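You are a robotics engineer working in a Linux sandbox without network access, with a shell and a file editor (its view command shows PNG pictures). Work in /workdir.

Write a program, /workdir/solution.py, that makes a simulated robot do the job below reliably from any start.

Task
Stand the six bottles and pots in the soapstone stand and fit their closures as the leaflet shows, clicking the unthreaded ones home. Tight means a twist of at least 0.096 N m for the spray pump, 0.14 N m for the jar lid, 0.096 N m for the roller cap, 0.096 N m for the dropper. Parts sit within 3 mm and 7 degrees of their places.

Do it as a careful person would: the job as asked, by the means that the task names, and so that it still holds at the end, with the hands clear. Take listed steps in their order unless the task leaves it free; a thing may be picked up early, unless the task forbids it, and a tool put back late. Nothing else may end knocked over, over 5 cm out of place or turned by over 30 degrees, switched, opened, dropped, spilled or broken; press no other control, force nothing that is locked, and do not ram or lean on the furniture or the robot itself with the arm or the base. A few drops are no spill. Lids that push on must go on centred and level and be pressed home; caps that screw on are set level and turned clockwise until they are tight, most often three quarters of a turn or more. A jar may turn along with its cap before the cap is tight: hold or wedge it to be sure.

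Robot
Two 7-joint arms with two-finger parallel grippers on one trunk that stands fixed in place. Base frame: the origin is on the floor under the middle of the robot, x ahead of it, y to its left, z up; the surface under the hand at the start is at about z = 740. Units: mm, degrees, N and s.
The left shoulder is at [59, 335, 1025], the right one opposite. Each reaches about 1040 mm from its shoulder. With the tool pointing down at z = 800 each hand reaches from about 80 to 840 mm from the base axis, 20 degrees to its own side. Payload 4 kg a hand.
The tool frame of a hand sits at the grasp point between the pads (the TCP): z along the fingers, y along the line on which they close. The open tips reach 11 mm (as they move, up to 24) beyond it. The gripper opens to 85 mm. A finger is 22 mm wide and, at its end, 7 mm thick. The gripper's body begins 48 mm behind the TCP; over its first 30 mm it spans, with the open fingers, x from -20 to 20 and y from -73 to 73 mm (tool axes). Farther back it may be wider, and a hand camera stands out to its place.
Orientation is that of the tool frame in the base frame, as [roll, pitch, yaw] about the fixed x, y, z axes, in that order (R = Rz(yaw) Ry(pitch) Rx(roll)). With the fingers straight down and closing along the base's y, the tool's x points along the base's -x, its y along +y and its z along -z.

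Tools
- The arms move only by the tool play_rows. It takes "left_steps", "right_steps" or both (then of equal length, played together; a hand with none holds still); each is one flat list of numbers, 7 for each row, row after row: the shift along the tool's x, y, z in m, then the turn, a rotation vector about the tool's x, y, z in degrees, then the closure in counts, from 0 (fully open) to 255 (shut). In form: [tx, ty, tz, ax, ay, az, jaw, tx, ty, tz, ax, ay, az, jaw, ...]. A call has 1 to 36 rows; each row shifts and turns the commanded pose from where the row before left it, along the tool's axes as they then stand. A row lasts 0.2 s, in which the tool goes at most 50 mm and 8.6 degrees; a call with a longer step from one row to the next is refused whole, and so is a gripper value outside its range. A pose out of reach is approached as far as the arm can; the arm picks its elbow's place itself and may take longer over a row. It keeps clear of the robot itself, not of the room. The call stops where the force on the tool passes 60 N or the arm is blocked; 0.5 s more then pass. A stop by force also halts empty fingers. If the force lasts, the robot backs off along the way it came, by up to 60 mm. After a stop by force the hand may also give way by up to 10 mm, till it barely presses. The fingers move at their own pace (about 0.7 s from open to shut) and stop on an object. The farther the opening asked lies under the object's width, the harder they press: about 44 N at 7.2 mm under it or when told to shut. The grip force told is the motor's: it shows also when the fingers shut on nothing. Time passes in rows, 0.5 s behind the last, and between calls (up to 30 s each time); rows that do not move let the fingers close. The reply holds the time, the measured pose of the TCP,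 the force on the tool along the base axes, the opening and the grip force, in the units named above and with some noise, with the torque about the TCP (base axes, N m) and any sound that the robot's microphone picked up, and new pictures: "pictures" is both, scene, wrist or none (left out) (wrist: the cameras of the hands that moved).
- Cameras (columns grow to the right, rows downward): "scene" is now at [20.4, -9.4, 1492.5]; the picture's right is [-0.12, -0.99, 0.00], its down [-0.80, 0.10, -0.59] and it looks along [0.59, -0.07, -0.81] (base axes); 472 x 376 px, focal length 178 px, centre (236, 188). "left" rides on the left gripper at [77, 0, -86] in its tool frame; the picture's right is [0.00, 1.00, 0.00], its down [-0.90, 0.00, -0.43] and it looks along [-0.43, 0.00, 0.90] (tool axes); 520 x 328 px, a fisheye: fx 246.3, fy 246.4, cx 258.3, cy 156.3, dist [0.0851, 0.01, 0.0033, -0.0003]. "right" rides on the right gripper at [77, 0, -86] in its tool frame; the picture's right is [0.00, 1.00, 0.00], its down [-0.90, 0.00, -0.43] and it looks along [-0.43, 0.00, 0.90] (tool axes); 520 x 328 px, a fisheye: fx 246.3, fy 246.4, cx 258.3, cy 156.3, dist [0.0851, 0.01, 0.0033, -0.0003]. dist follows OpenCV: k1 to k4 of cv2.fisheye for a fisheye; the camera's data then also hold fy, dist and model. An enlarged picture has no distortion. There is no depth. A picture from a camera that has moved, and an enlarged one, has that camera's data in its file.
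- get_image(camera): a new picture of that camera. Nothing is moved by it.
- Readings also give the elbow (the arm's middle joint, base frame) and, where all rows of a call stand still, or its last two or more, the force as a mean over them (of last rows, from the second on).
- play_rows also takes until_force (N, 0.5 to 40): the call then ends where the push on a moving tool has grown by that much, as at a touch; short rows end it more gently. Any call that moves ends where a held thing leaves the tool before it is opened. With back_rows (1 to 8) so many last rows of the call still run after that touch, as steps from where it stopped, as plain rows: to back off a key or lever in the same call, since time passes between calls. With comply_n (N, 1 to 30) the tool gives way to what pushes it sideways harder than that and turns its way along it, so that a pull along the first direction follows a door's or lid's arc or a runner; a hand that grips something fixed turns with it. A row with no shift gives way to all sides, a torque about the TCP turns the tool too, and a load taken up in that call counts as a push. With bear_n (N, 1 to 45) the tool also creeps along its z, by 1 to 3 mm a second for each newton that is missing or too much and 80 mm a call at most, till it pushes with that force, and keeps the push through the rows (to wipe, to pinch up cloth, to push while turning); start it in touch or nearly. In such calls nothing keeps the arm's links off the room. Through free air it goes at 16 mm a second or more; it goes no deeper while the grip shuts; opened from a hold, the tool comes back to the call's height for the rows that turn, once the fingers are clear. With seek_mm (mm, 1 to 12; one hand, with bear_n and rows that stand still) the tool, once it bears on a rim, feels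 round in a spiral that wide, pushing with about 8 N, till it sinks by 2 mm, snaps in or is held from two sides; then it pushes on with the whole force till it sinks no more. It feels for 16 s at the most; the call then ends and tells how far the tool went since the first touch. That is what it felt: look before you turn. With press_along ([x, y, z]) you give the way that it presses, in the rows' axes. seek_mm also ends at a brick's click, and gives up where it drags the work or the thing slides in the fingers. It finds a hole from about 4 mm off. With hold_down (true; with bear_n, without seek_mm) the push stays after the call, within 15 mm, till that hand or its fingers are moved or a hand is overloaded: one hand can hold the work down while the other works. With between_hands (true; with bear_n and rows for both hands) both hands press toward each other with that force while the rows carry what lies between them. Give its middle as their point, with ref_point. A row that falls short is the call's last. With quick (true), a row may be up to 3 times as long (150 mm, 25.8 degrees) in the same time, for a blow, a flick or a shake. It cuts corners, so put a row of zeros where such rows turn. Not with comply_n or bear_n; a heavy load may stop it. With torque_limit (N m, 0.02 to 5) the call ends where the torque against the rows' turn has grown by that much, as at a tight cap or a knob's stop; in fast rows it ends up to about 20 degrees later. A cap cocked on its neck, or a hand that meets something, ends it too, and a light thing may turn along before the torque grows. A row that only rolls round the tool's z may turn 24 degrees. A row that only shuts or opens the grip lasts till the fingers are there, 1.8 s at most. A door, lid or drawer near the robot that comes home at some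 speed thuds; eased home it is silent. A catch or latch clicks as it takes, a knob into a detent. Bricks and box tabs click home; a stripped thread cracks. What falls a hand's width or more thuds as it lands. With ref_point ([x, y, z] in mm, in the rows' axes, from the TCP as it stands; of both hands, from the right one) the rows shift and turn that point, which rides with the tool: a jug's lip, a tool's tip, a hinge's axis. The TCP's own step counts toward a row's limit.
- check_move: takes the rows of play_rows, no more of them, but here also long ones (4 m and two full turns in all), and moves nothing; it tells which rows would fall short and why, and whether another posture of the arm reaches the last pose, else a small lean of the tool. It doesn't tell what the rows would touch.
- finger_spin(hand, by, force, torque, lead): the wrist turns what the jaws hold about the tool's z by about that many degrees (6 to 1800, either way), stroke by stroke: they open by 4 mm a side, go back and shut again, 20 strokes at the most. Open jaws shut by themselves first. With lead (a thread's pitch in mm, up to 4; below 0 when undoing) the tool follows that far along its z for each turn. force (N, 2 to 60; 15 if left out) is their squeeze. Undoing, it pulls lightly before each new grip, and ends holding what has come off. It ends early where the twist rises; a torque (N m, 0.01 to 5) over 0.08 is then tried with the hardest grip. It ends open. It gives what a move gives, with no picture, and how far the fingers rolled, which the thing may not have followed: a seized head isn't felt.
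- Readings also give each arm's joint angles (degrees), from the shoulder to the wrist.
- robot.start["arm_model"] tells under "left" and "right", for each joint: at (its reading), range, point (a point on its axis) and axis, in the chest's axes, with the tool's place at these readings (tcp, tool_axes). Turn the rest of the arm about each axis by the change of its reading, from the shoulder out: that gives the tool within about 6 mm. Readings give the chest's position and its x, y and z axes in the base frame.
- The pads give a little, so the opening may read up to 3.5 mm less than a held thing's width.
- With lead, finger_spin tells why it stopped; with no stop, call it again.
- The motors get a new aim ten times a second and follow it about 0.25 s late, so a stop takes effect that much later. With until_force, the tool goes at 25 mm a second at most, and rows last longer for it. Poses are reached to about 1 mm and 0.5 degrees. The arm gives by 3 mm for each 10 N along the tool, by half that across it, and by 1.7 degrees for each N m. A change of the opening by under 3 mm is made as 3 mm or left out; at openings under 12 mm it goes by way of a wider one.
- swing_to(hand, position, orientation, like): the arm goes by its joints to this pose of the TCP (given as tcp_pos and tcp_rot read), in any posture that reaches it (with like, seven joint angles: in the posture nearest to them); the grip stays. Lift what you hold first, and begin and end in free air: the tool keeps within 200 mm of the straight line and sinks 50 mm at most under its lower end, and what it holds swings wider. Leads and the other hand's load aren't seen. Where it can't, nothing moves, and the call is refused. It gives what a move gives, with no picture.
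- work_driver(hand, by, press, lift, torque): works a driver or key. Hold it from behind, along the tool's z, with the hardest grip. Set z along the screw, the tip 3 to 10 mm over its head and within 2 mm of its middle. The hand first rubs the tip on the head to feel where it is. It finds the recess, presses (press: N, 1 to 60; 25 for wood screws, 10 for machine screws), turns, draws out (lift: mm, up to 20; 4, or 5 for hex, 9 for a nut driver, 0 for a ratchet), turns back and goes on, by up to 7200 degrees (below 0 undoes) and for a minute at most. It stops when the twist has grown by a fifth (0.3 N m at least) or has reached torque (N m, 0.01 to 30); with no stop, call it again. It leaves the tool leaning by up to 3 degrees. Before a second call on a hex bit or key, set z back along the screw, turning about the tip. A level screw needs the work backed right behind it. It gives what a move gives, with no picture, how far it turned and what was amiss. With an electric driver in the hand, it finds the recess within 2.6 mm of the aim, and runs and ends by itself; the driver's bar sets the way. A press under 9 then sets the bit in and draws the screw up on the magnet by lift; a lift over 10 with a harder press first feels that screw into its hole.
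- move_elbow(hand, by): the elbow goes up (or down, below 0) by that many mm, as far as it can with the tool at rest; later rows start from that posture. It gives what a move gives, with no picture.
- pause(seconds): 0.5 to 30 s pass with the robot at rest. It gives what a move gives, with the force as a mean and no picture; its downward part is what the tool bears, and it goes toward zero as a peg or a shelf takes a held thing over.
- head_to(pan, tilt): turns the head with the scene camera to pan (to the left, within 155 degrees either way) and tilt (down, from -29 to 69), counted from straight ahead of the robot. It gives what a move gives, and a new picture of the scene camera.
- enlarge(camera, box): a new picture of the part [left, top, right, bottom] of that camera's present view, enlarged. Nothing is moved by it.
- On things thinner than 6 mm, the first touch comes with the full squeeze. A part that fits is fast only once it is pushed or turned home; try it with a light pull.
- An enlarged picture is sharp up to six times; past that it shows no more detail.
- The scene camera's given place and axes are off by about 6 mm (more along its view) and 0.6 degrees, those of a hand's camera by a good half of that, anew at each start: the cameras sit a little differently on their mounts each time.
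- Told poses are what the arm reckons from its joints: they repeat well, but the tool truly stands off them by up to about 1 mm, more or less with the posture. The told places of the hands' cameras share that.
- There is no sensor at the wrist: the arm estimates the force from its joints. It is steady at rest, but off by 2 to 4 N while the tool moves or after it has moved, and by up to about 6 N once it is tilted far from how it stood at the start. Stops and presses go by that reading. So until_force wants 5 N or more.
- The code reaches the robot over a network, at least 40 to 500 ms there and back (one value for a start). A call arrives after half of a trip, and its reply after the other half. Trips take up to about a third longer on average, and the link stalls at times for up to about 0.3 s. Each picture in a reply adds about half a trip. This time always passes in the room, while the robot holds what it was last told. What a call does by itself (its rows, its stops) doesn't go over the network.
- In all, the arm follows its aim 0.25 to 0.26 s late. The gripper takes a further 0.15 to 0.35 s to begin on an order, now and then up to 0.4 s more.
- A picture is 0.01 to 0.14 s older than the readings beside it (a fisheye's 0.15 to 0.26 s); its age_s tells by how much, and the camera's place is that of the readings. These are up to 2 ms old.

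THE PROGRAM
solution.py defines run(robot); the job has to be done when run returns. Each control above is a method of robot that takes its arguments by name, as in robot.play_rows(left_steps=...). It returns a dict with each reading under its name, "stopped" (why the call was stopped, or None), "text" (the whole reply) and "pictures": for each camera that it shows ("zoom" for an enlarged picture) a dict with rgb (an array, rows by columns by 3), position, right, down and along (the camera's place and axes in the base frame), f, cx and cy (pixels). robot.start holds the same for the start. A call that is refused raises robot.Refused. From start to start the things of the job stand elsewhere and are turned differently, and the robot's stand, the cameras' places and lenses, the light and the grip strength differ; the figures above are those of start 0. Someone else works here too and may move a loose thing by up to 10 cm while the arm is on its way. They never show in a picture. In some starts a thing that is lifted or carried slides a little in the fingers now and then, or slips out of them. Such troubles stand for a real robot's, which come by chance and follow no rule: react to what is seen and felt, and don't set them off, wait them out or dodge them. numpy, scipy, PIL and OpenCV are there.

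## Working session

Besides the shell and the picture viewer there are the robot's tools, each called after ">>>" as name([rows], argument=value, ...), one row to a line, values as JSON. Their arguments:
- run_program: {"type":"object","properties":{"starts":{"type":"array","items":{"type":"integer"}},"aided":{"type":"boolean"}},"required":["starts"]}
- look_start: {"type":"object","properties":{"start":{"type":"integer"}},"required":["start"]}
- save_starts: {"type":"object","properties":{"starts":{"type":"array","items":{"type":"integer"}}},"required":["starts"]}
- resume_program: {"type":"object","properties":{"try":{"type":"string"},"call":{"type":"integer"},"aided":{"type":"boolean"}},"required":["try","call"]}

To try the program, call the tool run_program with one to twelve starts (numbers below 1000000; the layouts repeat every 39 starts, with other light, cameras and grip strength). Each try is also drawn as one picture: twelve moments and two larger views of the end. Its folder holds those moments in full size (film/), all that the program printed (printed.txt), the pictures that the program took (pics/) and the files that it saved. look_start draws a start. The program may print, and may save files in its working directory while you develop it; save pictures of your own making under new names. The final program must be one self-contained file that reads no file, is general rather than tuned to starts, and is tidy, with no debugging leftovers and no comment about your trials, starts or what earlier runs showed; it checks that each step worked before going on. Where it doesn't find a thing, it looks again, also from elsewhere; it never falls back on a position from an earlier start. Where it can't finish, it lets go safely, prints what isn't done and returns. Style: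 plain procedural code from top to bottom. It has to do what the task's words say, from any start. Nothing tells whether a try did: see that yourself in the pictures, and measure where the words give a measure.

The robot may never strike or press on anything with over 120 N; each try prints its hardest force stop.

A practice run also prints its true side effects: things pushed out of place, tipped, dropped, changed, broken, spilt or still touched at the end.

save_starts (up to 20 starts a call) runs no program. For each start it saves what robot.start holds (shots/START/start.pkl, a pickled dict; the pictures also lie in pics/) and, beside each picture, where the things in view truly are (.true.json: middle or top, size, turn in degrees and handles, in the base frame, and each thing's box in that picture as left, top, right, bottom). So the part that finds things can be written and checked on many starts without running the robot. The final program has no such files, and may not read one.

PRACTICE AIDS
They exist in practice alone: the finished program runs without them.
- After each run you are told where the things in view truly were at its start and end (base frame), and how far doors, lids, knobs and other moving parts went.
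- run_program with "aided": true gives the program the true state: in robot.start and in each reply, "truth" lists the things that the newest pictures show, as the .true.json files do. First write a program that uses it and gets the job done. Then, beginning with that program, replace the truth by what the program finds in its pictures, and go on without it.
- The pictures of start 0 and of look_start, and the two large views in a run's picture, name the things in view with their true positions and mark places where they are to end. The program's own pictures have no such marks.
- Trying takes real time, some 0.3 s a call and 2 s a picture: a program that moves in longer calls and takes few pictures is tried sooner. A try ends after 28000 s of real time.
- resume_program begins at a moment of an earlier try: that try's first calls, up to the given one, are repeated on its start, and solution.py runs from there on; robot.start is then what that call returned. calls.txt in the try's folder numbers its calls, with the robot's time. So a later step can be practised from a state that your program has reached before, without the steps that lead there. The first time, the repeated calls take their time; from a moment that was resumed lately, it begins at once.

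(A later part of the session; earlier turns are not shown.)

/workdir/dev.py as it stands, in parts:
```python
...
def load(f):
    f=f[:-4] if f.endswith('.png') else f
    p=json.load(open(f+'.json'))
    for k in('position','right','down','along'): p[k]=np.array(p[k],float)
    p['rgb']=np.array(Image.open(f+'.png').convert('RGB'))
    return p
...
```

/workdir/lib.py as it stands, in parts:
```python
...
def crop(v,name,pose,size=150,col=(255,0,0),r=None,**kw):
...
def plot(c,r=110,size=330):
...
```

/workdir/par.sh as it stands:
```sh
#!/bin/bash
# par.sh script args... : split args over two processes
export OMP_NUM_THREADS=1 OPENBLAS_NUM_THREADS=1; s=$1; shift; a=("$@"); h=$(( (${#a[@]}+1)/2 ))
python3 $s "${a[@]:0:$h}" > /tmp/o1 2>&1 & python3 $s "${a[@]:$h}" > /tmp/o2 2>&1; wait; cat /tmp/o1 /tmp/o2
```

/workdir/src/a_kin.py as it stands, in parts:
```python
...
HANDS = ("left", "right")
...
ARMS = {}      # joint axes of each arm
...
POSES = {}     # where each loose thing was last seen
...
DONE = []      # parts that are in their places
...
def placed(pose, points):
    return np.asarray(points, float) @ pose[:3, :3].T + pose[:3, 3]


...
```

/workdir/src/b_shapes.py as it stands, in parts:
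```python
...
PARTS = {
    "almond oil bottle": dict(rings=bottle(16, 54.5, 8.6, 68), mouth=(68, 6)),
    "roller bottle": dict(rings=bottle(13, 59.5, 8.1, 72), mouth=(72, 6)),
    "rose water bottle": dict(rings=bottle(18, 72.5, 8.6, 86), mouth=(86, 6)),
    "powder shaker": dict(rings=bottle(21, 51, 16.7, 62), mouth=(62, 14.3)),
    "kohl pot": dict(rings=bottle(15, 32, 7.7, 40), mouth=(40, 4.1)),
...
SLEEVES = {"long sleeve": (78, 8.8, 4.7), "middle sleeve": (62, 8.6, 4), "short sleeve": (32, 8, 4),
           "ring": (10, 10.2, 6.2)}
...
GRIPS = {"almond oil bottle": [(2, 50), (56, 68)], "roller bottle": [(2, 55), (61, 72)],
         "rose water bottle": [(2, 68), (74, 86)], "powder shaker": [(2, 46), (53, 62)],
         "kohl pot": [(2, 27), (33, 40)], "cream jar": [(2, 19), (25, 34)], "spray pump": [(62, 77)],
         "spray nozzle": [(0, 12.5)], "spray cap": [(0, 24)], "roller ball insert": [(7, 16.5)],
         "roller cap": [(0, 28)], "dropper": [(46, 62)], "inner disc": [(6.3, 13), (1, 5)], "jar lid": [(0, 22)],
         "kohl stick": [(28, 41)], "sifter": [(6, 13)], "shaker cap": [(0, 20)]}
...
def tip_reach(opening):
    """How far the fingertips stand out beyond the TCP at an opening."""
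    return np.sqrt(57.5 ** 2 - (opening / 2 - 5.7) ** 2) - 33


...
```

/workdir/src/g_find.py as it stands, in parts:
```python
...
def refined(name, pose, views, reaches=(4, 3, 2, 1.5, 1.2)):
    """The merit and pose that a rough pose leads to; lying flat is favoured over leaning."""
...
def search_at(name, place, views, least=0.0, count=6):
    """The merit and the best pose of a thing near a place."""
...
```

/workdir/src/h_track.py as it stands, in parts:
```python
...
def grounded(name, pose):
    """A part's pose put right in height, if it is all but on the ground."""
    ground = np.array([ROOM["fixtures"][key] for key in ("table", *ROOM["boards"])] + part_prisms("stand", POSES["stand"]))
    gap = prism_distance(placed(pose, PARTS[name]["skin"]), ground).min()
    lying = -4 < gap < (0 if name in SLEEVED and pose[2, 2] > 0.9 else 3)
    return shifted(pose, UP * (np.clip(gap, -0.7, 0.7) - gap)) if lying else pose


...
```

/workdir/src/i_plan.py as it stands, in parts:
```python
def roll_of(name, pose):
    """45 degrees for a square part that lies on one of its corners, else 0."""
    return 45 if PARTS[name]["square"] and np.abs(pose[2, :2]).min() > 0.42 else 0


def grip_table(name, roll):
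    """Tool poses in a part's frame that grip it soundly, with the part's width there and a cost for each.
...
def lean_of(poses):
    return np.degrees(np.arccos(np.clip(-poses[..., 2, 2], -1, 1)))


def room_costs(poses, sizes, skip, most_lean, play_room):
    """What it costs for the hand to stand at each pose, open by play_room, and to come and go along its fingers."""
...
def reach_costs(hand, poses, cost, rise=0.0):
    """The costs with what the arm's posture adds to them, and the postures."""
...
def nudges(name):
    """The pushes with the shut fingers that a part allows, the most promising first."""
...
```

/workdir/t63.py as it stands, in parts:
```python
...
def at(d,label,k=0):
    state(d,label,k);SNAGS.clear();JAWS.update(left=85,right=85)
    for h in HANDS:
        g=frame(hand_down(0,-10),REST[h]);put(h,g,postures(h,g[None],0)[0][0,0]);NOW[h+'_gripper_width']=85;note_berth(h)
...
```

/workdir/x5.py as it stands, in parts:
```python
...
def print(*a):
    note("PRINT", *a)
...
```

```bash
cd /workdir && cat src/i_plan.py
```

```text
def roll_of(name, pose):
    """45 degrees for a square part that lies on one of its corners, else 0."""
    return 45 if PARTS[name]["square"] and np.abs(pose[2, :2]).min() > 0.42 else 0


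def grip_table(name, roll):
    """Tool poses in a part's frame that grip it soundly, with the part's width there and a cost for each.

    A square part is gripped by its flats, or by its corners if it is rolled onto one."""
    shape, rolled = PARTS[name], frame(turn(UP * roll), [0, 0, 0])
    if ("grips", roll) not in shape:
        table = []
        for rank, (low, high) in enumerate(GRIPS[name]):
            axis = np.linspace(low, high, 40)[:, None] * UP
            size = 2 * np.interp(axis[:, 2] * 0.999 + 0.001 * high, *shape["rings"][:, :2].T).max()
            flat = np.interp((low + high) / 2, shape["rings"][:, 0], shape["rings"][:, 1] - shape["rings"][:, 2])
            size, flat = (size + 0.75 * flat, 0) if roll else (size, flat)
            depths = sorted({4.3 - 0.6 * flat, 4.3, 5.5, 8, 11, 15})
            tip, hand = tip_reach(size), np.array([prism(*box) for box in gripper_boxes(size + 1)])
            for tilt in (0, 180, *[side * tilt for tilt in (10, 20, 30, 40, 50, 60, 75, 90, 105, 118, 132, 150) for side in (1, -1)]):
                rotation = turn([0, tilt, 0]) @ np.diag([1.0, -1, -1])
                ends = np.array([[11, 0, tip], [-11, 0, tip]]) @ rotation.T
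                span = (low - 11 * (tilt % 180 > 0), high - 4) if abs(tilt) <= 90 else (low + 4, high + 11)
                levels = np.linspace(*span, int(np.clip((span[1] - span[0]) / 2, 2, 10)))
                for level, beyond in itertools.product(levels, depths if tilt % 180 else (11,)):
                    side, short = -1 if tilt >= 0 else 1, max(0, 4.3 - beyond)
                    foot = ends[:, 2].min() if abs(tilt) <= 90 else ends[:, 2].max()
                    pose = frame(rotation, [side * (beyond - (side * ends[:, 0]).max()), 0, level - foot])
                    x, _, z = placed(inverse(pose), axis - [side * short, 0, 0]).T
                    margin = np.minimum(np.minimum(11 - np.abs(x), tip - z), z - tip + 36)
                    hold = np.clip(margin / 2.5, 0, 1).mean() * (high - low)
                    if hold < min(4, 0.4 * (high - low)):
                        continue
                    gaps = prism_distance(placed(inverse(rolled @ pose), shape["skin"]), hand).min(axis=1)
                    if gaps[:6].min() > 0 and gaps[6:].min() > 1.5:
                        lever = np.linalg.norm(axis[margin > 0].mean(axis=0) - shape["middle"])
                        cost = 4 * max(0, 1 - hold / 16) + max(0, 7 - margin.max()) / 3 + lever / 40 + short / 2 + 1.5 * rank
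                        table.append((rolled @ pose, size, cost))
        spins = [frame(turn(UP * spin), [0, 0, 0]) for spin in (range(0, 360, 90) if shape["square"] else [0])]
        shape["grips", roll] = [np.array(column) for column in zip(*[(spin @ pose, size, cost)
                                                                     for pose, size, cost in table for spin in spins])]
    return shape["grips", roll]


def spun(pose, count):
    """A pose turned about its own axis in equal steps, beginning with its y axis level."""
    first = np.degrees(np.arctan2(pose[2, 1], pose[2, 0])) if count > 4 and abs(pose[2, 2]) < 0.99 else 0
    return np.array([pose @ frame(turn(UP * (first + 360 * k / count)), [0, 0, 0]) for k in range(count)])


def backed(pose, distance):
    return pose @ frame(np.eye(3), [0, 0, -distance])


def lean_of(poses):
    return np.degrees(np.arccos(np.clip(-poses[..., 2, 2], -1, 1)))


def room_costs(poses, sizes, skip, most_lean, play_room):
    """What it costs for the hand to stand at each pose, open by play_room, and to come and go along its fingers."""
    cost = np.where((lean_of(poses) <= most_lean) & (np.abs(poses[:, 2, 1]) < 0.72), (lean_of(poses) / 40) ** 2, np.inf)
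    for snag in SNAGS:
        alike = np.abs(np.einsum("nij,ij->nj", poses[:, :3, 1:3], snag[:3, 1:3])).min(axis=1) > 0.9
        cost += 8 * (alike & (np.linalg.norm(poses[:, :3, 3] - snag[:3, 3], axis=1) < 20))
    grounds = ["table", "stand", *ROOM["boards"]]
    things = obstacles(skip=[*skip, *grounds, *TOWEL["rounds"]])
    ground = obstacles(skip=[name for name in [*POSES, *ROOM["fixtures"]] if name not in grounds])
    walls = np.array([ROOM["fixtures"][name] for name in ("back wall", "left wall", "trunk")])
    for size in np.unique(sizes):
        wide = size + play_room
        for prisms, opening, back, least, ample, weight in (
                (ground, size, 0, 1.2, 2.5, 0.5), (ground, wide, 0, 1.2, 2.5, 0.5), (things, wide, 0, 1.5, 8, 3),
                (things, size - 1.5, 1.5, 0.6, 2, 0.5), (things, wide, 22, 2, 8, 3), (things, wide, BACK, 4, 12, 3),
                (walls, wide, BACK, 15, 20, 0.5), (towel_rounds(), wide, 0, -25, 5, 1.5)):
            todo = np.nonzero(np.isfinite(cost) & (sizes == size))[0]
            if len(todo):
                gap = nearest(backed(poses[todo], back), hand_points(opening), prisms, ample).min(axis=1)
                cost[todo] += np.where(gap < least, np.inf, weight * (1 - gap / ample))
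    return cost


def reach_costs(hand, poses, cost, rise=0.0):
    """The costs with what the arm's posture adds to them, and the postures."""
    joints, cost, prisms = np.zeros((len(poses), 7)), cost.copy(), obstacles(hand)
    todo = np.nonzero(np.isfinite(cost))[0]
    if len(todo):
        keys = np.c_[poses[todo, :3, :3].reshape(-1, 9) * 20, poses[todo, :3, 3] / 25].round()
        _, first, same = np.unique(keys, axis=0, return_index=True, return_inverse=True)
        samples = poses[todo[first]]
        found, price = best_postures(hand, samples, angles(hand), prisms)
        samples[:, 2, 3] += rise
        price = np.maximum(price, best_postures(hand, samples, angles(hand), prisms)[1]) if rise else price
        joints[todo], cost[todo] = found[same.ravel()], cost[todo] + price[same.ravel()]
    return cost, joints


def way_in(hand, pose, near, stops):
    """Joint angles at each of some stops that the arm can pass in straight lines from a pose on, or None."""
    joints, cost = (row[0] for row in best_postures(hand, [pose], near, obstacles(hand)))
    passed = []
    for start, end in zip([pose, *stops], stops):
        path = follow(hand, joints, start, end) if np.isfinite(cost) else None
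        if path is None:
            return None
        joints = path[-1]
        passed.append((end, joints))
    return passed


def checked(name, plan, pick_near, put_near, rise):
    """A plan with its postures, if the arm has a free way to the part and on with it to the goal; else None."""
    hand, pick, put = plan["hand"], plan["start"] @ plan["grip"], plan["goal"] @ plan["grip"]
    picking = way_in(hand, pick, pick_near, [shifted(pick, UP * lift_height(name, plan["start"])), pick, backed(pick, BACK)])
    putting = picking and way_in(hand, put, put_near, [backed(put, BACK), put, shifted(put, rise * UP)])
    if putting and free_way(hand, (tool(hand), angles(hand)), picking[-1], hand_clusters(plan["size"] + plan["play"]), obstacles(hand)) \
            and free_way(hand, picking[0], putting[-1], hand_clusters(plan["size"], (name, inverse(plan["grip"]))), obstacles(hand, [name])):
        return dict(plan, posture=picking[-1][1], over=putting[-1][1])
    return None


def lift_height(name, pose):
    """How far a part has to rise to be off what it rests on and out of whatever it is in."""
    around = [part for part in [*SLEEVES, *DONE] if part in POSES and np.linalg.norm(POSES[part][:2, 3] - pose[:2, 3]) < 8]
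    return max([25] + [POSES[part][2, 3] + PARTS[part]["height"] + 12 - pose[2, 3] for part in around if pose[2, 2] > 0.9])


def plan_move(name, goals, most_lean, rise, hands=HANDS, extra=0.0):
    """The best way to take a part from where it is to one of some poses with one grip, or None."""
    grips, sizes, grip_cost = grip_table(name, roll_of(name, POSES[name]))
    starts = POSES[name][None] if PARTS[name]["square"] else spun(POSES[name], 24)
    ends = [poses[:, None] @ grips for poses in (starts, goals)]
    usable = (lean_of(ends[0]) <= 65).any(axis=0) & (lean_of(ends[1]) <= most_lean).any(axis=0)
    if not usable.any():
        return None
    grips, sizes, grip_cost = grips[usable], sizes[usable], grip_cost[usable]
    picks, puts = (poses[:, usable].reshape(-1, 4, 4) for poses in ends)
    for play_room in (13, 7):
        pick_room = room_costs(picks, np.tile(sizes, len(starts)), [name], 65, play_room)
        possible = np.tile(np.isfinite(pick_room).reshape(len(starts), -1).any(axis=0), len(goals))
        put_room = np.full(len(puts), np.inf)
        put_room[possible] = room_costs(puts[possible], np.tile(sizes, len(goals))[possible], [name], most_lean, 8)
        options = []
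        for hand in hands:
            pick_cost, pick_joints = reach_costs(hand, picks, pick_room)
            if not np.isfinite(pick_cost).any():
                continue
            put_cost, put_joints = reach_costs(hand, puts, put_room + (lean_of(puts) / 40) ** 2, rise)
            pick_cost, put_cost = pick_cost.reshape(len(starts), -1), put_cost.reshape(len(goals), -1) + np.reshape(extra, (-1, 1))
            total = grip_cost + pick_cost.min(axis=0) + put_cost.min(axis=0)
            for k in np.argsort(total)[:12]:
                start, goal = pick_cost[:, k].argmin(), put_cost[:, k].argmin()
                options.append((total[k], hand, k, start, goal, pick_joints[start * len(grips) + k], put_joints[goal * len(grips) + k]))
        for cost, hand, k, start, goal, pick_near, put_near in sorted(options, key=lambda option: option[0]):
            if not np.isfinite(cost):
                break
            plan = checked(name, {"cost": cost, "hand": hand, "grip": grips[k], "size": sizes[k], "play": play_room,
                                  "start": starts[start], "goal": goals[goal]}, pick_near, put_near, rise)
            if plan:
                return plan
    return None


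def free_places(name, count):
    """Flat places with much room round them, where a hand works well."""
    grid = np.stack(np.meshgrid(*[np.arange(low + 90, high - 90, 15) for low, high in zip(ROOM["low"], ROOM["high"])]),
                    axis=-1).reshape(-1, 2)
    levels = [floors(place, PARTS[name]["extent"] + 12) for place in grid]
    points = np.array([[*place, level[0]] for place, level in zip(grid, levels) if len(level) == 1])
    gaps = prism_distance(points + 14 * UP, obstacles(skip=[name, "table", *ROOM["boards"]])).min(axis=0)
    for lost in set(LAST) - set(POSES):
        gaps = np.minimum(gaps, np.linalg.norm(points - LAST[lost], axis=1) - 40)
    worth = (np.minimum(gaps - PARTS[name]["extent"], 60) - 0.05 * np.linalg.norm(points - POSES[name][:3, 3], axis=1)
             - 0.3 * np.maximum(np.abs(points[:, 0] - 500) - 110, 0) - 0.5 * np.maximum(np.abs(points[:, 1] + 30) - 380, 0))
    places = []
    for _ in range(count):
        places.append(points[worth.argmax()])
        worth[np.linalg.norm(points - places[-1], axis=1) < 90] = -np.inf
    return places


def resting_poses(name, place, tilt):
    """The poses in which a part rests at a place with its axis at a tilt."""
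    turns = [(0, tilt, spin) for spin in range(0, 360, 15)] if tilt % 180 == 0 else \
        [(heading, tilt, spin) for heading in range(0, 360, 30) for spin in range(roll_of(name, POSES[name]), 360, 90)]
    shape = PARTS[name]
    return np.array([frame(rotation, place - (rotation @ shape["middle"]) * [1, 1, 0] - UP * (shape["skin"] @ rotation[2]).min())
                     for rotation in Rotation.from_euler("ZYZ", turns, degrees=True).as_matrix()])


def raising_costs(poses):
    """For each pose of a lying part, how awkward it is for either hand to come at it aslant from its top end."""
    headings = np.degrees(np.arctan2(poses[:, 1, 2], poses[:, 0, 2]))
    slants = np.array([frame(hand_down(heading, 45), pose[:3, 3]) for heading, pose in zip(headings, poses)])
    slants = np.r_[slants, slants @ frame(turn(UP * 180), [0, 0, 0])]
    costs = [best_postures(hand, slants, angles(hand), obstacles(hand))[1] for hand in HANDS]
    return 2 * np.reshape(costs, (4, -1)).min(axis=0)


def parkings(name, lying):
    """Moves that leave a part in the open, upright or lying; a squat one may be let go aslant, to tip by itself."""
    shape = PARTS[name]
    tilt = min(shape["rests"], key=lambda rest: abs(rest - 90)) if lying else 0
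    squat = 0.35 < shape["radius"] / shape["height"] < 0.7 and not shape["square"] and name not in SLEEVED
    if (abs(tilt - 90) > 15 if lying else name in SLEEVED) or not grip_ease(name, POSES[name], (), 65, 7):
        return
    for slant, place in itertools.product((0, 20) if squat else (0,), free_places(name, 6)):
        goals, rests = resting_poses(name, place, tilt + slant), resting_poses(name, place, tilt)
        plan = plan_move(name, goals, 60, 25, extra=raising_costs(goals) if lying else 0)
        if plan:
            yield dict(plan, rest=max(rests, key=lambda pose: np.sum(pose[:3, :3] * plan["goal"][:3, :3])))


def grip_ease(name, pose, skip=(), most_lean=50, play_room=13):
    """From 0 up: how many and how good the grips are that a part at a pose allows."""
    grips, sizes, grip_cost = grip_table(name, roll_of(name, pose))
    starts = pose[None] if PARTS[name]["square"] else spun(pose, 12)
    picks = (starts[:, None] @ grips).reshape(-1, 4, 4)
    cost = room_costs(picks, np.tile(sizes, len(starts)), [name, *skip], most_lean, play_room) + np.tile(grip_cost, len(starts))
    return np.exp(-np.minimum(*(reach_costs(hand, picks, cost)[0] for hand in HANDS)) / 4).sum()


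def touches(name, tips, way):
    """Tool poses in which the shut fingers, coming along a direction toward some points, are about to touch a part."""
    fingers, own = hand_points(0), np.array(part_prisms(name, POSES[name]))
    leans = [np.eye(3)] + [turn(lean * turn(UP * side)[:, 0]) for lean in (18, 33, 47) for side in range(0, 360, 30)]
    heading, ends = np.degrees(np.arctan2(way[1], way[0])), corners(frame(np.eye(3), UP * tip_reach(0)), (11, 7.3))
    rotations = [lean @ hand_down(heading + yaw) for lean in leans for yaw in range(0, 360, 90)]
    poses = np.array([frame(rotation, tip - 80 * way - rotation[:, 2] * tip_reach(0) * [1, 1, 0] - UP * (ends @ rotation[2]).min())
                      for rotation in rotations for tip in tips]).reshape(-1, 4, 4)
    for _ in range(8 * bool(len(poses))):
        gaps = nearest(poses, fingers[:6], own)
        poses[:, :3, 3] += way * (gaps.min(axis=1, keepdims=True) - 3)
    return poses[(gaps[:, :4].min(axis=1) < 4) & (nearest(poses, fingers[6:], own, 5).min(axis=1) > 4)] if len(poses) else poses


def push_costs(name, poses, push):
    """What it costs for the shut fingers to come to each pose and go on by a push."""
    fingers, others, own = hand_points(0), obstacles(skip=[name]), np.array(part_prisms(name, POSES[name]))
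    cost = lean_of(poses) / 12 + (poses[:, 2, 3] + poses[:, 2, 2] * tip_reach(0) - ROOM["top"]) / 5
    for snag in SNAGS:
        cost += 8 * (np.linalg.norm(poses[:, :3, 3] - snag[:3, 3], axis=1) < 10)
    steps = [(frame(np.eye(3), share * (push + 4 * unit(push))), 0, others) for share in (0, 1, 0.5, 0.25, 0.75)]
    for shift, back, prisms in steps + [(np.eye(4), back, np.r_[others, own]) for back in (20, BACK)]:
        todo = np.nonzero(np.isfinite(cost))[0]
        if len(todo):
            gaps = nearest(shift @ backed(poses[todo], back), fingers, prisms, 8)
            cost[todo] += np.where(gaps.min(axis=1) < 1.5, np.inf, (8 - gaps[:, 4:].min(axis=1)) / 16)
    return cost


def shoved(name, start, push):
    """Where the shut fingers, going some way from a pose, leave a part as it slides and turns; None if it gets jammed."""
    pose, shape, others = POSES[name], PARTS[name], obstacles(skip=[name])
    gaps = prism_distance(placed(pose, shape["skin"]) + 1.5 * UP, others).min(axis=1)
    others, sunk = others[gaps < 60], np.r_[np.minimum(gaps[gaps < 60], 0), 0, 0, 0, 0]
    for share in np.repeat(np.linspace(0, 1, 16), 3):
        prisms = np.r_[others, [prism(shifted(start, share * push + 1.5 * UP) @ box[0], *box[1:]) for box in gripper_boxes(0)[:4]]]
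        skin, middle = placed(pose, shape["skin"]) + 1.5 * UP, placed(pose, shape["middle"])
        gaps = prism_distance(skin, prisms) - sunk[:, None]
        row, point = np.unravel_index(gaps.argmin(), gaps.shape)
        if gaps.min() < 0:
            ahead, behind = prism_distance(skin[point] + [[[1, 0, 0], [0, 1, 0]], [[-1, 0, 0], [0, -1, 0]]], prisms[row])
            normal = unit(np.r_[ahead - behind, 0] + 0.01 * unit(push))
            if row < len(others) and gaps.min() < -0.5 and normal @ unit(push) < -0.3:
                return None
            lever, spread = np.cross(skin[point] - middle, normal)[2], (0.5 * shape["extent"]) ** 2
            slide = min(-gaps.min(), 3) / (1 + lever ** 2 / spread)
            pose = frame(turn(UP * np.degrees(slide * lever / spread)), middle + slide * normal) @ shifted(pose, -middle)
    return pose if gaps.min() > -1.5 else None


def prospect(name, pose):
    """How good it is for a part to lie at a pose: easy to grip, or at least in the open and within easy reach."""
    flat = rested(name, pose)
    pose = pose if flat is None else flat
    skin, others = placed(pose, PARTS[name]["skin"]), obstacles(skip=[name, "table", "stand", "leaflet's foot", *ROOM["boards"]])
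    room = np.min([prism_distance(skin + rise * UP, others).min(axis=0) for rise in range(0, 200, 40)], axis=0)
    openness = np.sqrt(np.clip(room, 0, 80)) - np.maximum(0, np.linalg.norm(skin[:, :2], axis=1) - 760) / 25
    return 2 * np.log(grip_ease(name, pose) + 0.3 * grip_ease(name, pose, (), 65, 7) + 0.02) + np.percentile(openness, (10, 75)).mean()


def nudges(name):
    """The pushes with the shut fingers that a part allows, the most promising first."""
    skin, middle = (placed(POSES[name], PARTS[name][points]) for points in ("skin", "middle"))
    bottom, top = np.percentile(skin[:, 2], (0, 100))
    tips = np.array([[*middle[:2], level + 2.5] for level in floors(middle, 60) if bottom - 3 < level < top - 6]).reshape(-1, 3)
    options = []
    for way in [turn(UP * heading)[:, 0] for heading in range(0, 360, 18)]:
        right, left = np.percentile((skin - middle) @ np.cross(UP, way), (0, 100))
        for aside in (0, right + 3, left - 3):
            poses = touches(name, tips + aside * np.cross(UP, way), way)
            for length in (20, 45) if len(poses) else ():
                cost = push_costs(name, poses, way * length)
                choices = [(price[k], hand, poses[k], joints[k]) for hand in HANDS
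                           for price, joints in [reach_costs(hand, poses, cost)] for k in np.nonzero(np.isfinite(price))[0]]
                for price, hand, pose, near in sorted(choices, key=lambda choice: choice[0])[:1]:
                    rest = shoved(name, pose, way * (length + 4))
                    if rest is not None and np.linalg.norm(placed(rest, PARTS[name]["skin"]) - skin, axis=1).max() > 8:
                        options.append({"cost": price / 2 + (aside != 0) + length / 20, "worth": prospect(name, rest), "hand": hand,
                                        "start": pose, "posture": near, "push": way * length, "rest": rest})
    return sorted(options, key=lambda option: option["cost"] - option["worth"])


def plan_nudge(name):
    """A push that brings a part to where it is easier to grip, at once or after another push; or None."""
    here, plans = POSES[name], []
    for plan in nudges(name)[:40]:
        hand, pose = plan["hand"], plan["start"]
        if any(np.linalg.norm(placed(plan["rest"] - chosen["rest"], PARTS[name]["skin"]), axis=1).max() < 15 for chosen in plans):
            continue
        stops = way_in(hand, pose, plan["posture"], [shifted(pose, plan["push"]), pose, backed(pose, BACK)])
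        if stops and free_way(hand, (tool(hand), angles(hand)), stops[-1], hand_points(0), obstacles(hand)):
            plans.append(dict(plan, posture=stops[-1][1]))
            if plan["worth"] > 3 or len(plans) == 4:
                break
    for plan in plans if len(plans) > 1 else ():
        POSES[name] = plan["rest"]
        plan["worth"] = max([plan["worth"]] + [then["worth"] - then["cost"] - 2 for then in nudges(name)[:1]])
        POSES[name] = here
    return min(plans, key=lambda plan: plan["cost"] - plan["worth"], default=None)
```

```bash
cd /workdir && awk '/begin rose/{f=1} f' runs/026_start77/notes.txt | grep -v PRINT | cut -c1-150 | head -24; grep -n "def nudge" -A26 old/src_026/j_hands.py | cut -c1-170; grep -n "def floors" -A12 src/*.py | cut -d- -f3-; sed -n 22,34p src/e_room.py
```

```text
235 371s v86 CHECKPOINT begin rose water bottle
250 394s v90 inspect rose water bottle 0.29 <[835.9 172.4 763.4] t90.7> (0.29 0.29)
250 394s v90 plan rose water bottle None None
250 394s v90 plan rose water bottle nudge l [-13.  40.   0.] lean 35
257 438s v90 nudged rose water bottle True [-12.98  39.94   0.  ] [-13.1   40.18   8.  ]
271 452s v94 inspect rose water bottle -0.18 <[877.4 162.1 768.7] t89.2> (-0.49 -0.18)
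286 471s v99 hunt rose water bottle None <[835.9 171.7 763.7] t90.6> ()
298 489s v103 inspect rose water bottle 0.41 <[836.2 171.6 763.2] t90.5> (0.41 0.41)
298 489s v103 plan rose water bottle None None
298 489s v103 plan rose water bottle nudge l [-25.  34.   0.] lean 35
304 533s v103 nudged rose water bottle True [-24.69  33.98   0.  ] [-24.62  33.11   8.85]
318 549s v107 inspect rose water bottle -0.13 <[886.8 167.1 820.9] t149.9> (-0.41 -0.13)
333 568s v112 hunt rose water bottle None <[835.5 171.1 763.2] t90.2> ()
345 586s v116 inspect rose water bottle 0.37 <[836.  171.5 763.3] t90.5> (0.37 0.37)
345 586s v116 plan rose water bottle None None
345 586s v116 plan rose water bottle nudge l [-25.  34.   0.] lean 35
355 641s v116 nudged rose water bottle True [-24.69  33.98   0.  ] [-23.87  35.09   7.98]
368 656s v120 inspect rose water bottle -0.10 <[840.1 165.7 749.3] t56.5> (-0.45 -0.10)
383 671s v125 hunt rose water bottle None <[837.5 171.5 762.6] t90.0> ()
395 687s v129 inspect rose water bottle 0.18 <[837.3 171.8 762.6] t89.9> (0.18 0.17)
491 774s v175 hunt rose water bottle 35 <[835.3 171.6 764.2] t90.9> ()
577 865s v217 hunt rose water bottle -35 <[836.1 171.5 762.2] t90.1> ()
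675 977s v265 hunt rose water bottle 0 <[835.6 171.4 763.8] t89.9> ()
675 977s v265 SETBACK rose water bottle the rose water bottle is nowhere to be seen
145:def nudge(name, plan):
146-    """Push or drag a part along the table with the shut fingers; the same move is not tried again soon."""
147-    hand, start, way = plan["hand"], plan["start"], unit(plan["push"])
148-    SNAGS.append(start)
149-    engage(hand)
150-    set_jaws(hand, 0)
151-    travel(hand, backed(start, BACK), plan["posture"])
152-    if plan["drag"]:
153-        feel(hand, start, 7)
154-        feel(hand, shifted(tool(hand), -7 * UP), 5, 1.5)
155-        play(hand, rows_between(tool(hand), shifted(tool(hand), plan["push"]), 4, 2), bear_n=5, press_along=(-start[2, :3]).tolist())
156-        POSES[name] = plan["rest"]
157-        glide(hand, shifted(tool(hand), UP * (8 + (start - tool(hand))[2, 3])), 5)
158-    elif feel(hand, start, 7) < 2.5:
159-        if feel(hand, shifted(tool(hand), plan["push"] + 4 * way), 8, 3) < np.linalg.norm(plan["push"]) / 2:
160-            POSES[name] = plan["rest"]
161-        glide(hand, shifted(tool(hand), -3 * way + UP), 5)
162-    note("nudged", name, plan["drag"], plan["push"], (tool(hand) - start)[:3, 3])
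163-    glide(hand, backed(tool(hand), BACK), 15)
164-
165-
166-def recover():
167-    """After a setback, leave both hands empty and in free air."""
168-    for hand in list(HELD):
169-        name = HELD[hand][0]
170-        try:
171-            settle()
src/g_find.py:92:def floors(place, radius):
    """The heights of what a thing near a place may rest on."""
    levels = []
    for pose, half in [(pose, BOARD["half"]) for pose in ROOM["boards"].values()] + [(POSES["stand"], STAND["half"])]:
        beyond = (np.abs(placed(inverse(pose), [*place[:2], 0])[:2]) - half).max()
        if beyond <= -radius:
            return [pose[2, 3]]
        if beyond < radius:
            levels += [pose[2, 3], (pose[2, 3] + ROOM["top"]) / 2]
    return levels + [ROOM["top"]]


def guesses(name, place, views, count):


def note_leaflet(foot, margin):
    """Note the leaflet's holder: a leaning card on a flat foot, and whatever may prop up its middle."""
    ROOM["leaflet"] = foot
    face, half = foot @ frame(turn([0, LEAFLET["lean"], 0]), [0, 0, 0]), LEAFLET["half"] + margin
    for name, pose, depth, wide, high in (("leaflet", face, 8, half, LEAFLET["high"]), ("leaflet's foot", foot, 100, half, 4),
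                                          ("leaflet's prop", face, 60, half - 80, LEAFLET["high"])):
        ROOM["fixtures"][name] = prism(pose @ frame(np.eye(3), [depth, 0, 0]), depth + margin, wide, -30, high)


def note_board(key, pose):
    ROOM["boards"][key] = pose
```

```bash
cd /workdir && cat > t103.py <<'E'
exec(open('t63.py').read())
n='rose water bottle';ims=[]
def load_case(d,k):
    at(d,'begin rose water bottle')
    for h in HANDS: ARMS[h]['zeros']=np.zeros(7)
    L=pickle.load(open(f'runs/{d}/log.pkl','rb'));V=L['views']
    ks=[i for i,v in enumerate(V) if v['n']==k][0]
    return V[ks+1]['poses']
H=pickle.load(open('hard.pkl','rb'));print(type(H['rose38a']))
for d,k in (('027_start79',195),('027_start116',100)):
    state(d,'begin rose water bottle')
    for h in HANDS: ARMS[h]['zeros']=np.zeros(7)
    _state=state
    def state(*a): pass
    at(d,'')
    state=_state
    V=pickle.load(open(f'runs/{d}/log.pkl','rb'))['views'];POSES.update(V[k]['poses']);p=POSES[n];print(p.round(2))
    ims.append(plot(p[:3,3],170,500))
    grips,sizes,gc=grip_table(n,0);picks=p@grips
    tilt=np.degrees(np.arctan2(-grips[:,0,2]-grips[:,1,2],-grips[:,2,2])).round()
    loose=[x for x in POSES if x in GRIPS and x not in DONE]
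    for lab,skip in (('all',[n]),('no loose',loose),('no sleeves',loose+list(SLEEVES)),('no leaflet',[n,'leaflet']),('no foot',loose+["leaflet's foot"])):
        c=room_costs(picks,sizes,skip,65,7);r=reach_costs('left',picks,c)[0]
        print(lab,[(int(lean_of(picks[i])),round((grips[i,:3,3]+grips[i,:3,2]*tip_reach(36))[2]),round(float(r[i]),1)) for i in np.nonzero(np.isfinite(c))[0]][:14])
Image.fromarray(np.hstack(ims)).save('/tmp/a.png')
E
python3 t103.py; grep -n "def gripper_boxes" -A32 src/b_shapes.py | cut -d- -f2- | cut -c1-170
```

```text
<class 'tuple'>
[[  0.01   0.72   0.69 799.83]
 [ -0.05   0.69  -0.72 157.17]
 [ -1.    -0.03   0.04 758.85]
 [  0.     0.     0.     1.  ]]
all [(17, 3, 2.5), (17, 3, 2.5), (17, 3, 2.5), (17, 3, 2.9), (30, 4, 3.1), (30, 4, 3.1), (30, 4, inf), (30, 13, inf), (30, 4, 4.7), (30, 4, 5.0), (30, 4, inf), (30, 13, inf), (44, 14, inf), (44, 14, inf)]
no loose [(17, 3, 2.5), (17, 3, 2.5), (17, 3, 2.5), (17, 3, 2.9), (30, 4, 3.1), (30, 4, 3.1), (30, 4, inf), (30, 13, inf), (30, 4, 4.7), (30, 4, 5.0), (30, 4, inf), (30, 13, inf), (44, 14, inf), (44, 14, inf)]
no sleeves [(17, 3, 2.5), (17, 3, 2.5), (17, 3, 2.5), (17, 3, 2.9), (30, 4, 3.1), (30, 4, 3.1), (30, 4, inf), (30, 13, inf), (30, 4, 2.8), (30, 4, 2.8), (30, 4, inf), (30, 13, inf), (44, 6, inf), (44, 6, inf)]
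no leaflet [(27, 1, inf), (27, 1, inf), (27, 1, inf), (27, 1, inf), (27, 1, inf), (27, 1, inf), (12, 2, inf), (12, 2, inf), (12, 2, inf), (12, 2, inf), (12, 2, inf), (12, 2, inf), (12, 10, inf), (12, 10, inf)]
no foot [(17, 3, 2.5), (17, 3, 2.5), (17, 3, 2.5), (17, 3, 2.9), (30, 4, 3.1), (30, 4, 3.1), (30, 4, inf), (30, 13, inf), (30, 4, 4.7), (30, 4, 5.0), (30, 4, inf), (30, 13, inf), (44, 14, inf), (44, 14, inf)]
[[  0.22   0.19   0.96 851.93]
 [  0.76   0.59  -0.29 174.25]
 [ -0.62   0.79  -0.02 762.09]
 [  0.     0.     0.     1.  ]]
all [(38, 34, inf), (38, 43, inf), (40, 36, inf), (40, 44, inf), (40, 52, inf), (40, 60, inf), (40, 68, inf), (40, 36, inf), (40, 44, inf), (45, 53, inf), (45, 61, inf), (45, 69, inf), (45, 37, inf), (45, 45, inf)]
no loose [(38, 34, inf), (38, 43, inf), (40, 36, inf), (40, 44, inf), (40, 52, inf), (40, 60, inf), (40, 68, inf), (40, 36, inf), (40, 44, inf), (45, 53, inf), (45, 61, inf), (45, 69, inf), (45, 37, inf), (45, 45, inf)]
no sleeves [(38, 34, inf), (38, 43, inf), (40, 36, inf), (40, 44, inf), (40, 52, inf), (40, 60, inf), (40, 68, inf), (40, 36, inf), (40, 44, inf), (45, 37, inf), (45, 45, inf), (45, 53, inf), (45, 61, inf), (45, 69, inf)]
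no leaflet [(40, 2, inf), (38, 2, inf), (38, 10, inf), (38, 18, inf), (38, 26, inf), (38, 34, inf), (38, 43, inf), (38, 2, inf), (40, 20, inf), (40, 28, inf), (40, 36, inf), (40, 44, inf), (40, 52, inf), (40, 60, inf)]
no foot [(38, 34, inf), (38, 43, inf), (40, 36, inf), (40, 44, inf), (40, 52, inf), (40, 60, inf), (40, 68, inf), (40, 36, inf), (40, 44, inf), (45, 53, inf), (45, 61, inf), (45, 69, inf), (45, 37, inf), (45, 45, inf)]
195:def gripper_boxes(opening):
    """The hand in its tool frame as boxes; the first four are the fingers' ends."""
    tip, gap = tip_reach(opening), opening / 2
    swing = np.radians(43) * (1 - opening / 85.3)
    knuckle = np.array([30.6 + 31.8 * np.cos(swing - 0.13), -83.5 + 31.8 * np.sin(swing - 0.13)])
    boxes = []
    for half_x, near, far, low, high in ((11, 0, 7.3, -38, 0), (7, 7, 14, -38, -4), (12, 1, 20, -52, -37)):
        boxes += [(frame(np.eye(3), [0, side * (gap + (near + far) / 2), tip]), half_x, (far - near) / 2, low, high)
                  for side in (1, -1)]
    for side in (np.array([1, 1]), np.array([-1, 1])):
        boxes.append(link_box(knuckle * side, [gap + 25.5, tip - 51] * side, 15, 7))
        boxes.append(link_box([13.2, -77.5] * side, [gap + 7.5, tip - 44.5] * side, 19.5, 6.5))
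        boxes.append((frame(np.eye(3), [0, 22 * side[0], 0]), 16, 22, -98, -47))
    for yaw in (0, 45, 90, 135):
        boxes.append((frame(turn([0, 0, yaw]), [0, 0, 0]), 37, 15, -150, -97))
    boxes.append((frame(np.eye(3), [-44, 0, 0]), 12, 17, -122, -78))
    boxes.append((frame(turn([0, -25.4, 0]), [81, 0, -99]), 14, 14, -14, 14))
    boxes.append((frame(np.eye(3), [52, 0, 0]), 18, 6, -128, -100))
    boxes += [(frame(np.eye(3), [57, y, 0]), 23, 24, -164, -136) for y in (-23, 23)]
    return boxes


def nearest(poses, clusters, prisms, far=30.0):
    """Least distance, up to far, between prisms and each cluster of points carried by each pose."""
    gaps = np.full((len(poses), len(clusters)), far)
    centres = clusters.mean(axis=1)
    radii = np.linalg.norm(clusters - centres[:, None], axis=2).max(axis=1)
    reach = (np.linalg.norm(centres, axis=1) + radii).max()
    prisms = prisms[prism_distance(poses[:, :3, 3], prisms).min(axis=1) < reach + far]
    if len(prisms):
        middles = (centres @ poses[:, :3, :3].transpose(0, 2, 1) + poses[:, None, :3, 3]).reshape(-1, 3)
        rough = prism_distance(middles, prisms).reshape(len(prisms), len(poses), -1) - radii
        which, pose, cluster = np.nonzero(rough < far)
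```

View /tmp/a.png

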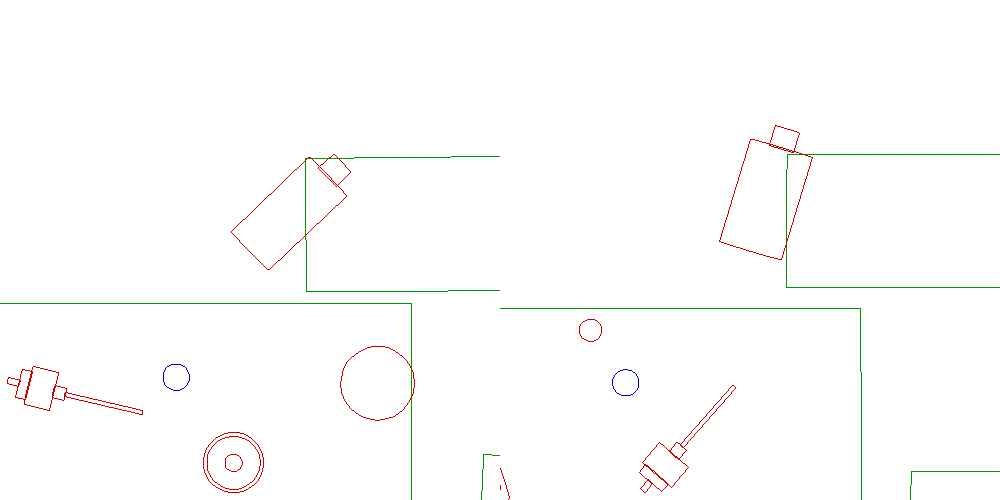

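```bash
cd /workdir && cat > t103.py <<'E'
exec(open('t63.py').read())
n='rose water bottle';ims=[]
_state=state
def state(d,label,k=0):
    L=_state(d,label,k)
    for h in HANDS: ARMS[h].setdefault('zeros',np.zeros(7))
    return L
def case(d,k):
    at(d,'begin rose water bottle');L=state(d,'begin rose water bottle');at(d,'begin rose water bottle')
    V=[pix(v) for v in L['views'][k-4:k]];POSES.update(V[0]['poses'])
    POSES[n]=grounded(n,max([refined(n,POSES[n],V),search_at(n,placed(POSES[n],PARTS[n]['middle']),V,count=8)],key=lambda p:p[0])[1])
    return V
if sys.argv[0]=='t103.py':
  for d,k in [(('027_start79',195),('027_start116',100))[int(sys.argv[1])]]:
    V=case(d,k);p=POSES[n];print(p.round(2))
    roll=roll_of(n,p);grips,sizes,gc=grip_table(n,roll);picks=p@grips
    loose=[x for x in POSES if x in GRIPS and x not in DONE]
    for lab,skip in (('all',[n]),('no loose',loose),('no sleeves',loose+list(SLEEVES)),('no foot',loose+["leaflet's foot"])):
        c=room_costs(picks,sizes,skip,65,7);r=reach_costs('left',picks,c)[0]
        print(lab,[(int(lean_of(picks[i])),round((grips[i,:3,3]+grips[i,:3,2]*tip_reach(36))[2]),round(float(r[i]),1)) for i in np.nonzero(np.isfinite(c))[0]][:14])
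    t=time.time();N=nudges(n);print(time.time()-t)
    for o in N: print(o['push'].round(),'lean',round(lean_of(o['start'])),'cost %.1f worth %.1f'%(o['cost'],o['worth']),o['rest'][:3,3].round(),o['rest'][:3,2].round(2),(o['start'][:3,3]+o['start'][:3,2]*tip_reach(0)).round())
    Image.fromarray(np.hstack([plot(p[:3,3],130,400)]+[crop(v,n,p,400) for v in V[:2]])).save(f'/tmp/a{sys.argv[1]}.png')
E
./par.sh t103.py 0 1; python3 -c "
from PIL import Image;import numpy as np
Image.fromarray(np.vstack([np.array(Image.open(f'/tmp/a{k}.png')) for k in (0,1)])).save('/tmp/a.png')"
```

```text
[[  0.     0.31   0.95 777.81]
 [ -0.     0.95  -0.31 140.24]
 [ -1.     0.     0.   758.  ]
 [  0.     0.     0.     1.  ]]
all []
no loose []
no sleeves []
no foot []
27.459165334701538
[19.  6.  0.] lean 18 cost 4.6 worth -7.9 [788. 150. 758.] [ 0.86 -0.51  0.  ] [762. 146. 756.]
[20.  0.  0.] lean 18 cost 4.5 worth -8.1 [792. 146. 758.] [ 0.86 -0.52  0.  ] [765. 154. 755.]
[19. -6.  0.] lean 18 cost 4.5 worth -8.2 [794. 140. 758.] [ 0.95 -0.31  0.  ] [764. 145. 756.]
[26. 36.  0.] lean 18 cost 6.3 worth -8.1 [787. 142. 758.] [ 0.93 -0.37  0.  ] [757. 115. 756.]
[[  0.     0.31   0.95 836.56]
 [ -0.     0.95  -0.31 174.46]
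 [ -1.     0.     0.   758.  ]
 [  0.     0.     0.     1.  ]]
all []
no loose []
no sleeves []
no foot []
26.900084018707275
[19.  6.  0.] lean 18 cost 4.6 worth -6.4 [846. 184. 758.] [ 0.84 -0.54  0.  ] [821. 180. 756.]
[20.  0.  0.] lean 18 cost 4.0 worth -9.9 [852. 173. 758.] [ 0.96 -0.28  0.  ] [816. 163. 756.]
[19. -6.  0.] lean 18 cost 4.0 worth -10.3 [854. 171. 758.] [ 0.94 -0.33  0.  ] [822. 179. 756.]
[20.  0.  0.] lean 18 cost 4.6 worth -10.1 [850. 181. 758.] [ 0.83 -0.56  0.  ] [823. 188. 755.]
[16. 12.  0.] lean 18 cost 5.0 worth -9.7 [842. 181. 758.] [ 0.89 -0.45  0.  ] [818. 169. 756.]
[ 43. -14.   0.] lean 18 cost 6.0 worth -10.2 [875. 171. 758.] [ 0.72 -0.7   0.  ] [827. 193. 756.]
[36. 26.  0.] lean 18 cost 6.5 worth -9.9 [857. 182. 758.] [ 0.8 -0.6  0. ] [816. 168. 755.]
[43. 14.  0.] lean 18 cost 6.1 worth -10.4 [842. 174. 758.] [ 0.92 -0.39  0.  ] [821. 180. 757.]
[26. 36.  0.] lean 18 cost 6.8 worth -10.0 [847. 176. 758.] [ 0.92 -0.38  0.  ] [816. 150. 757.]
```

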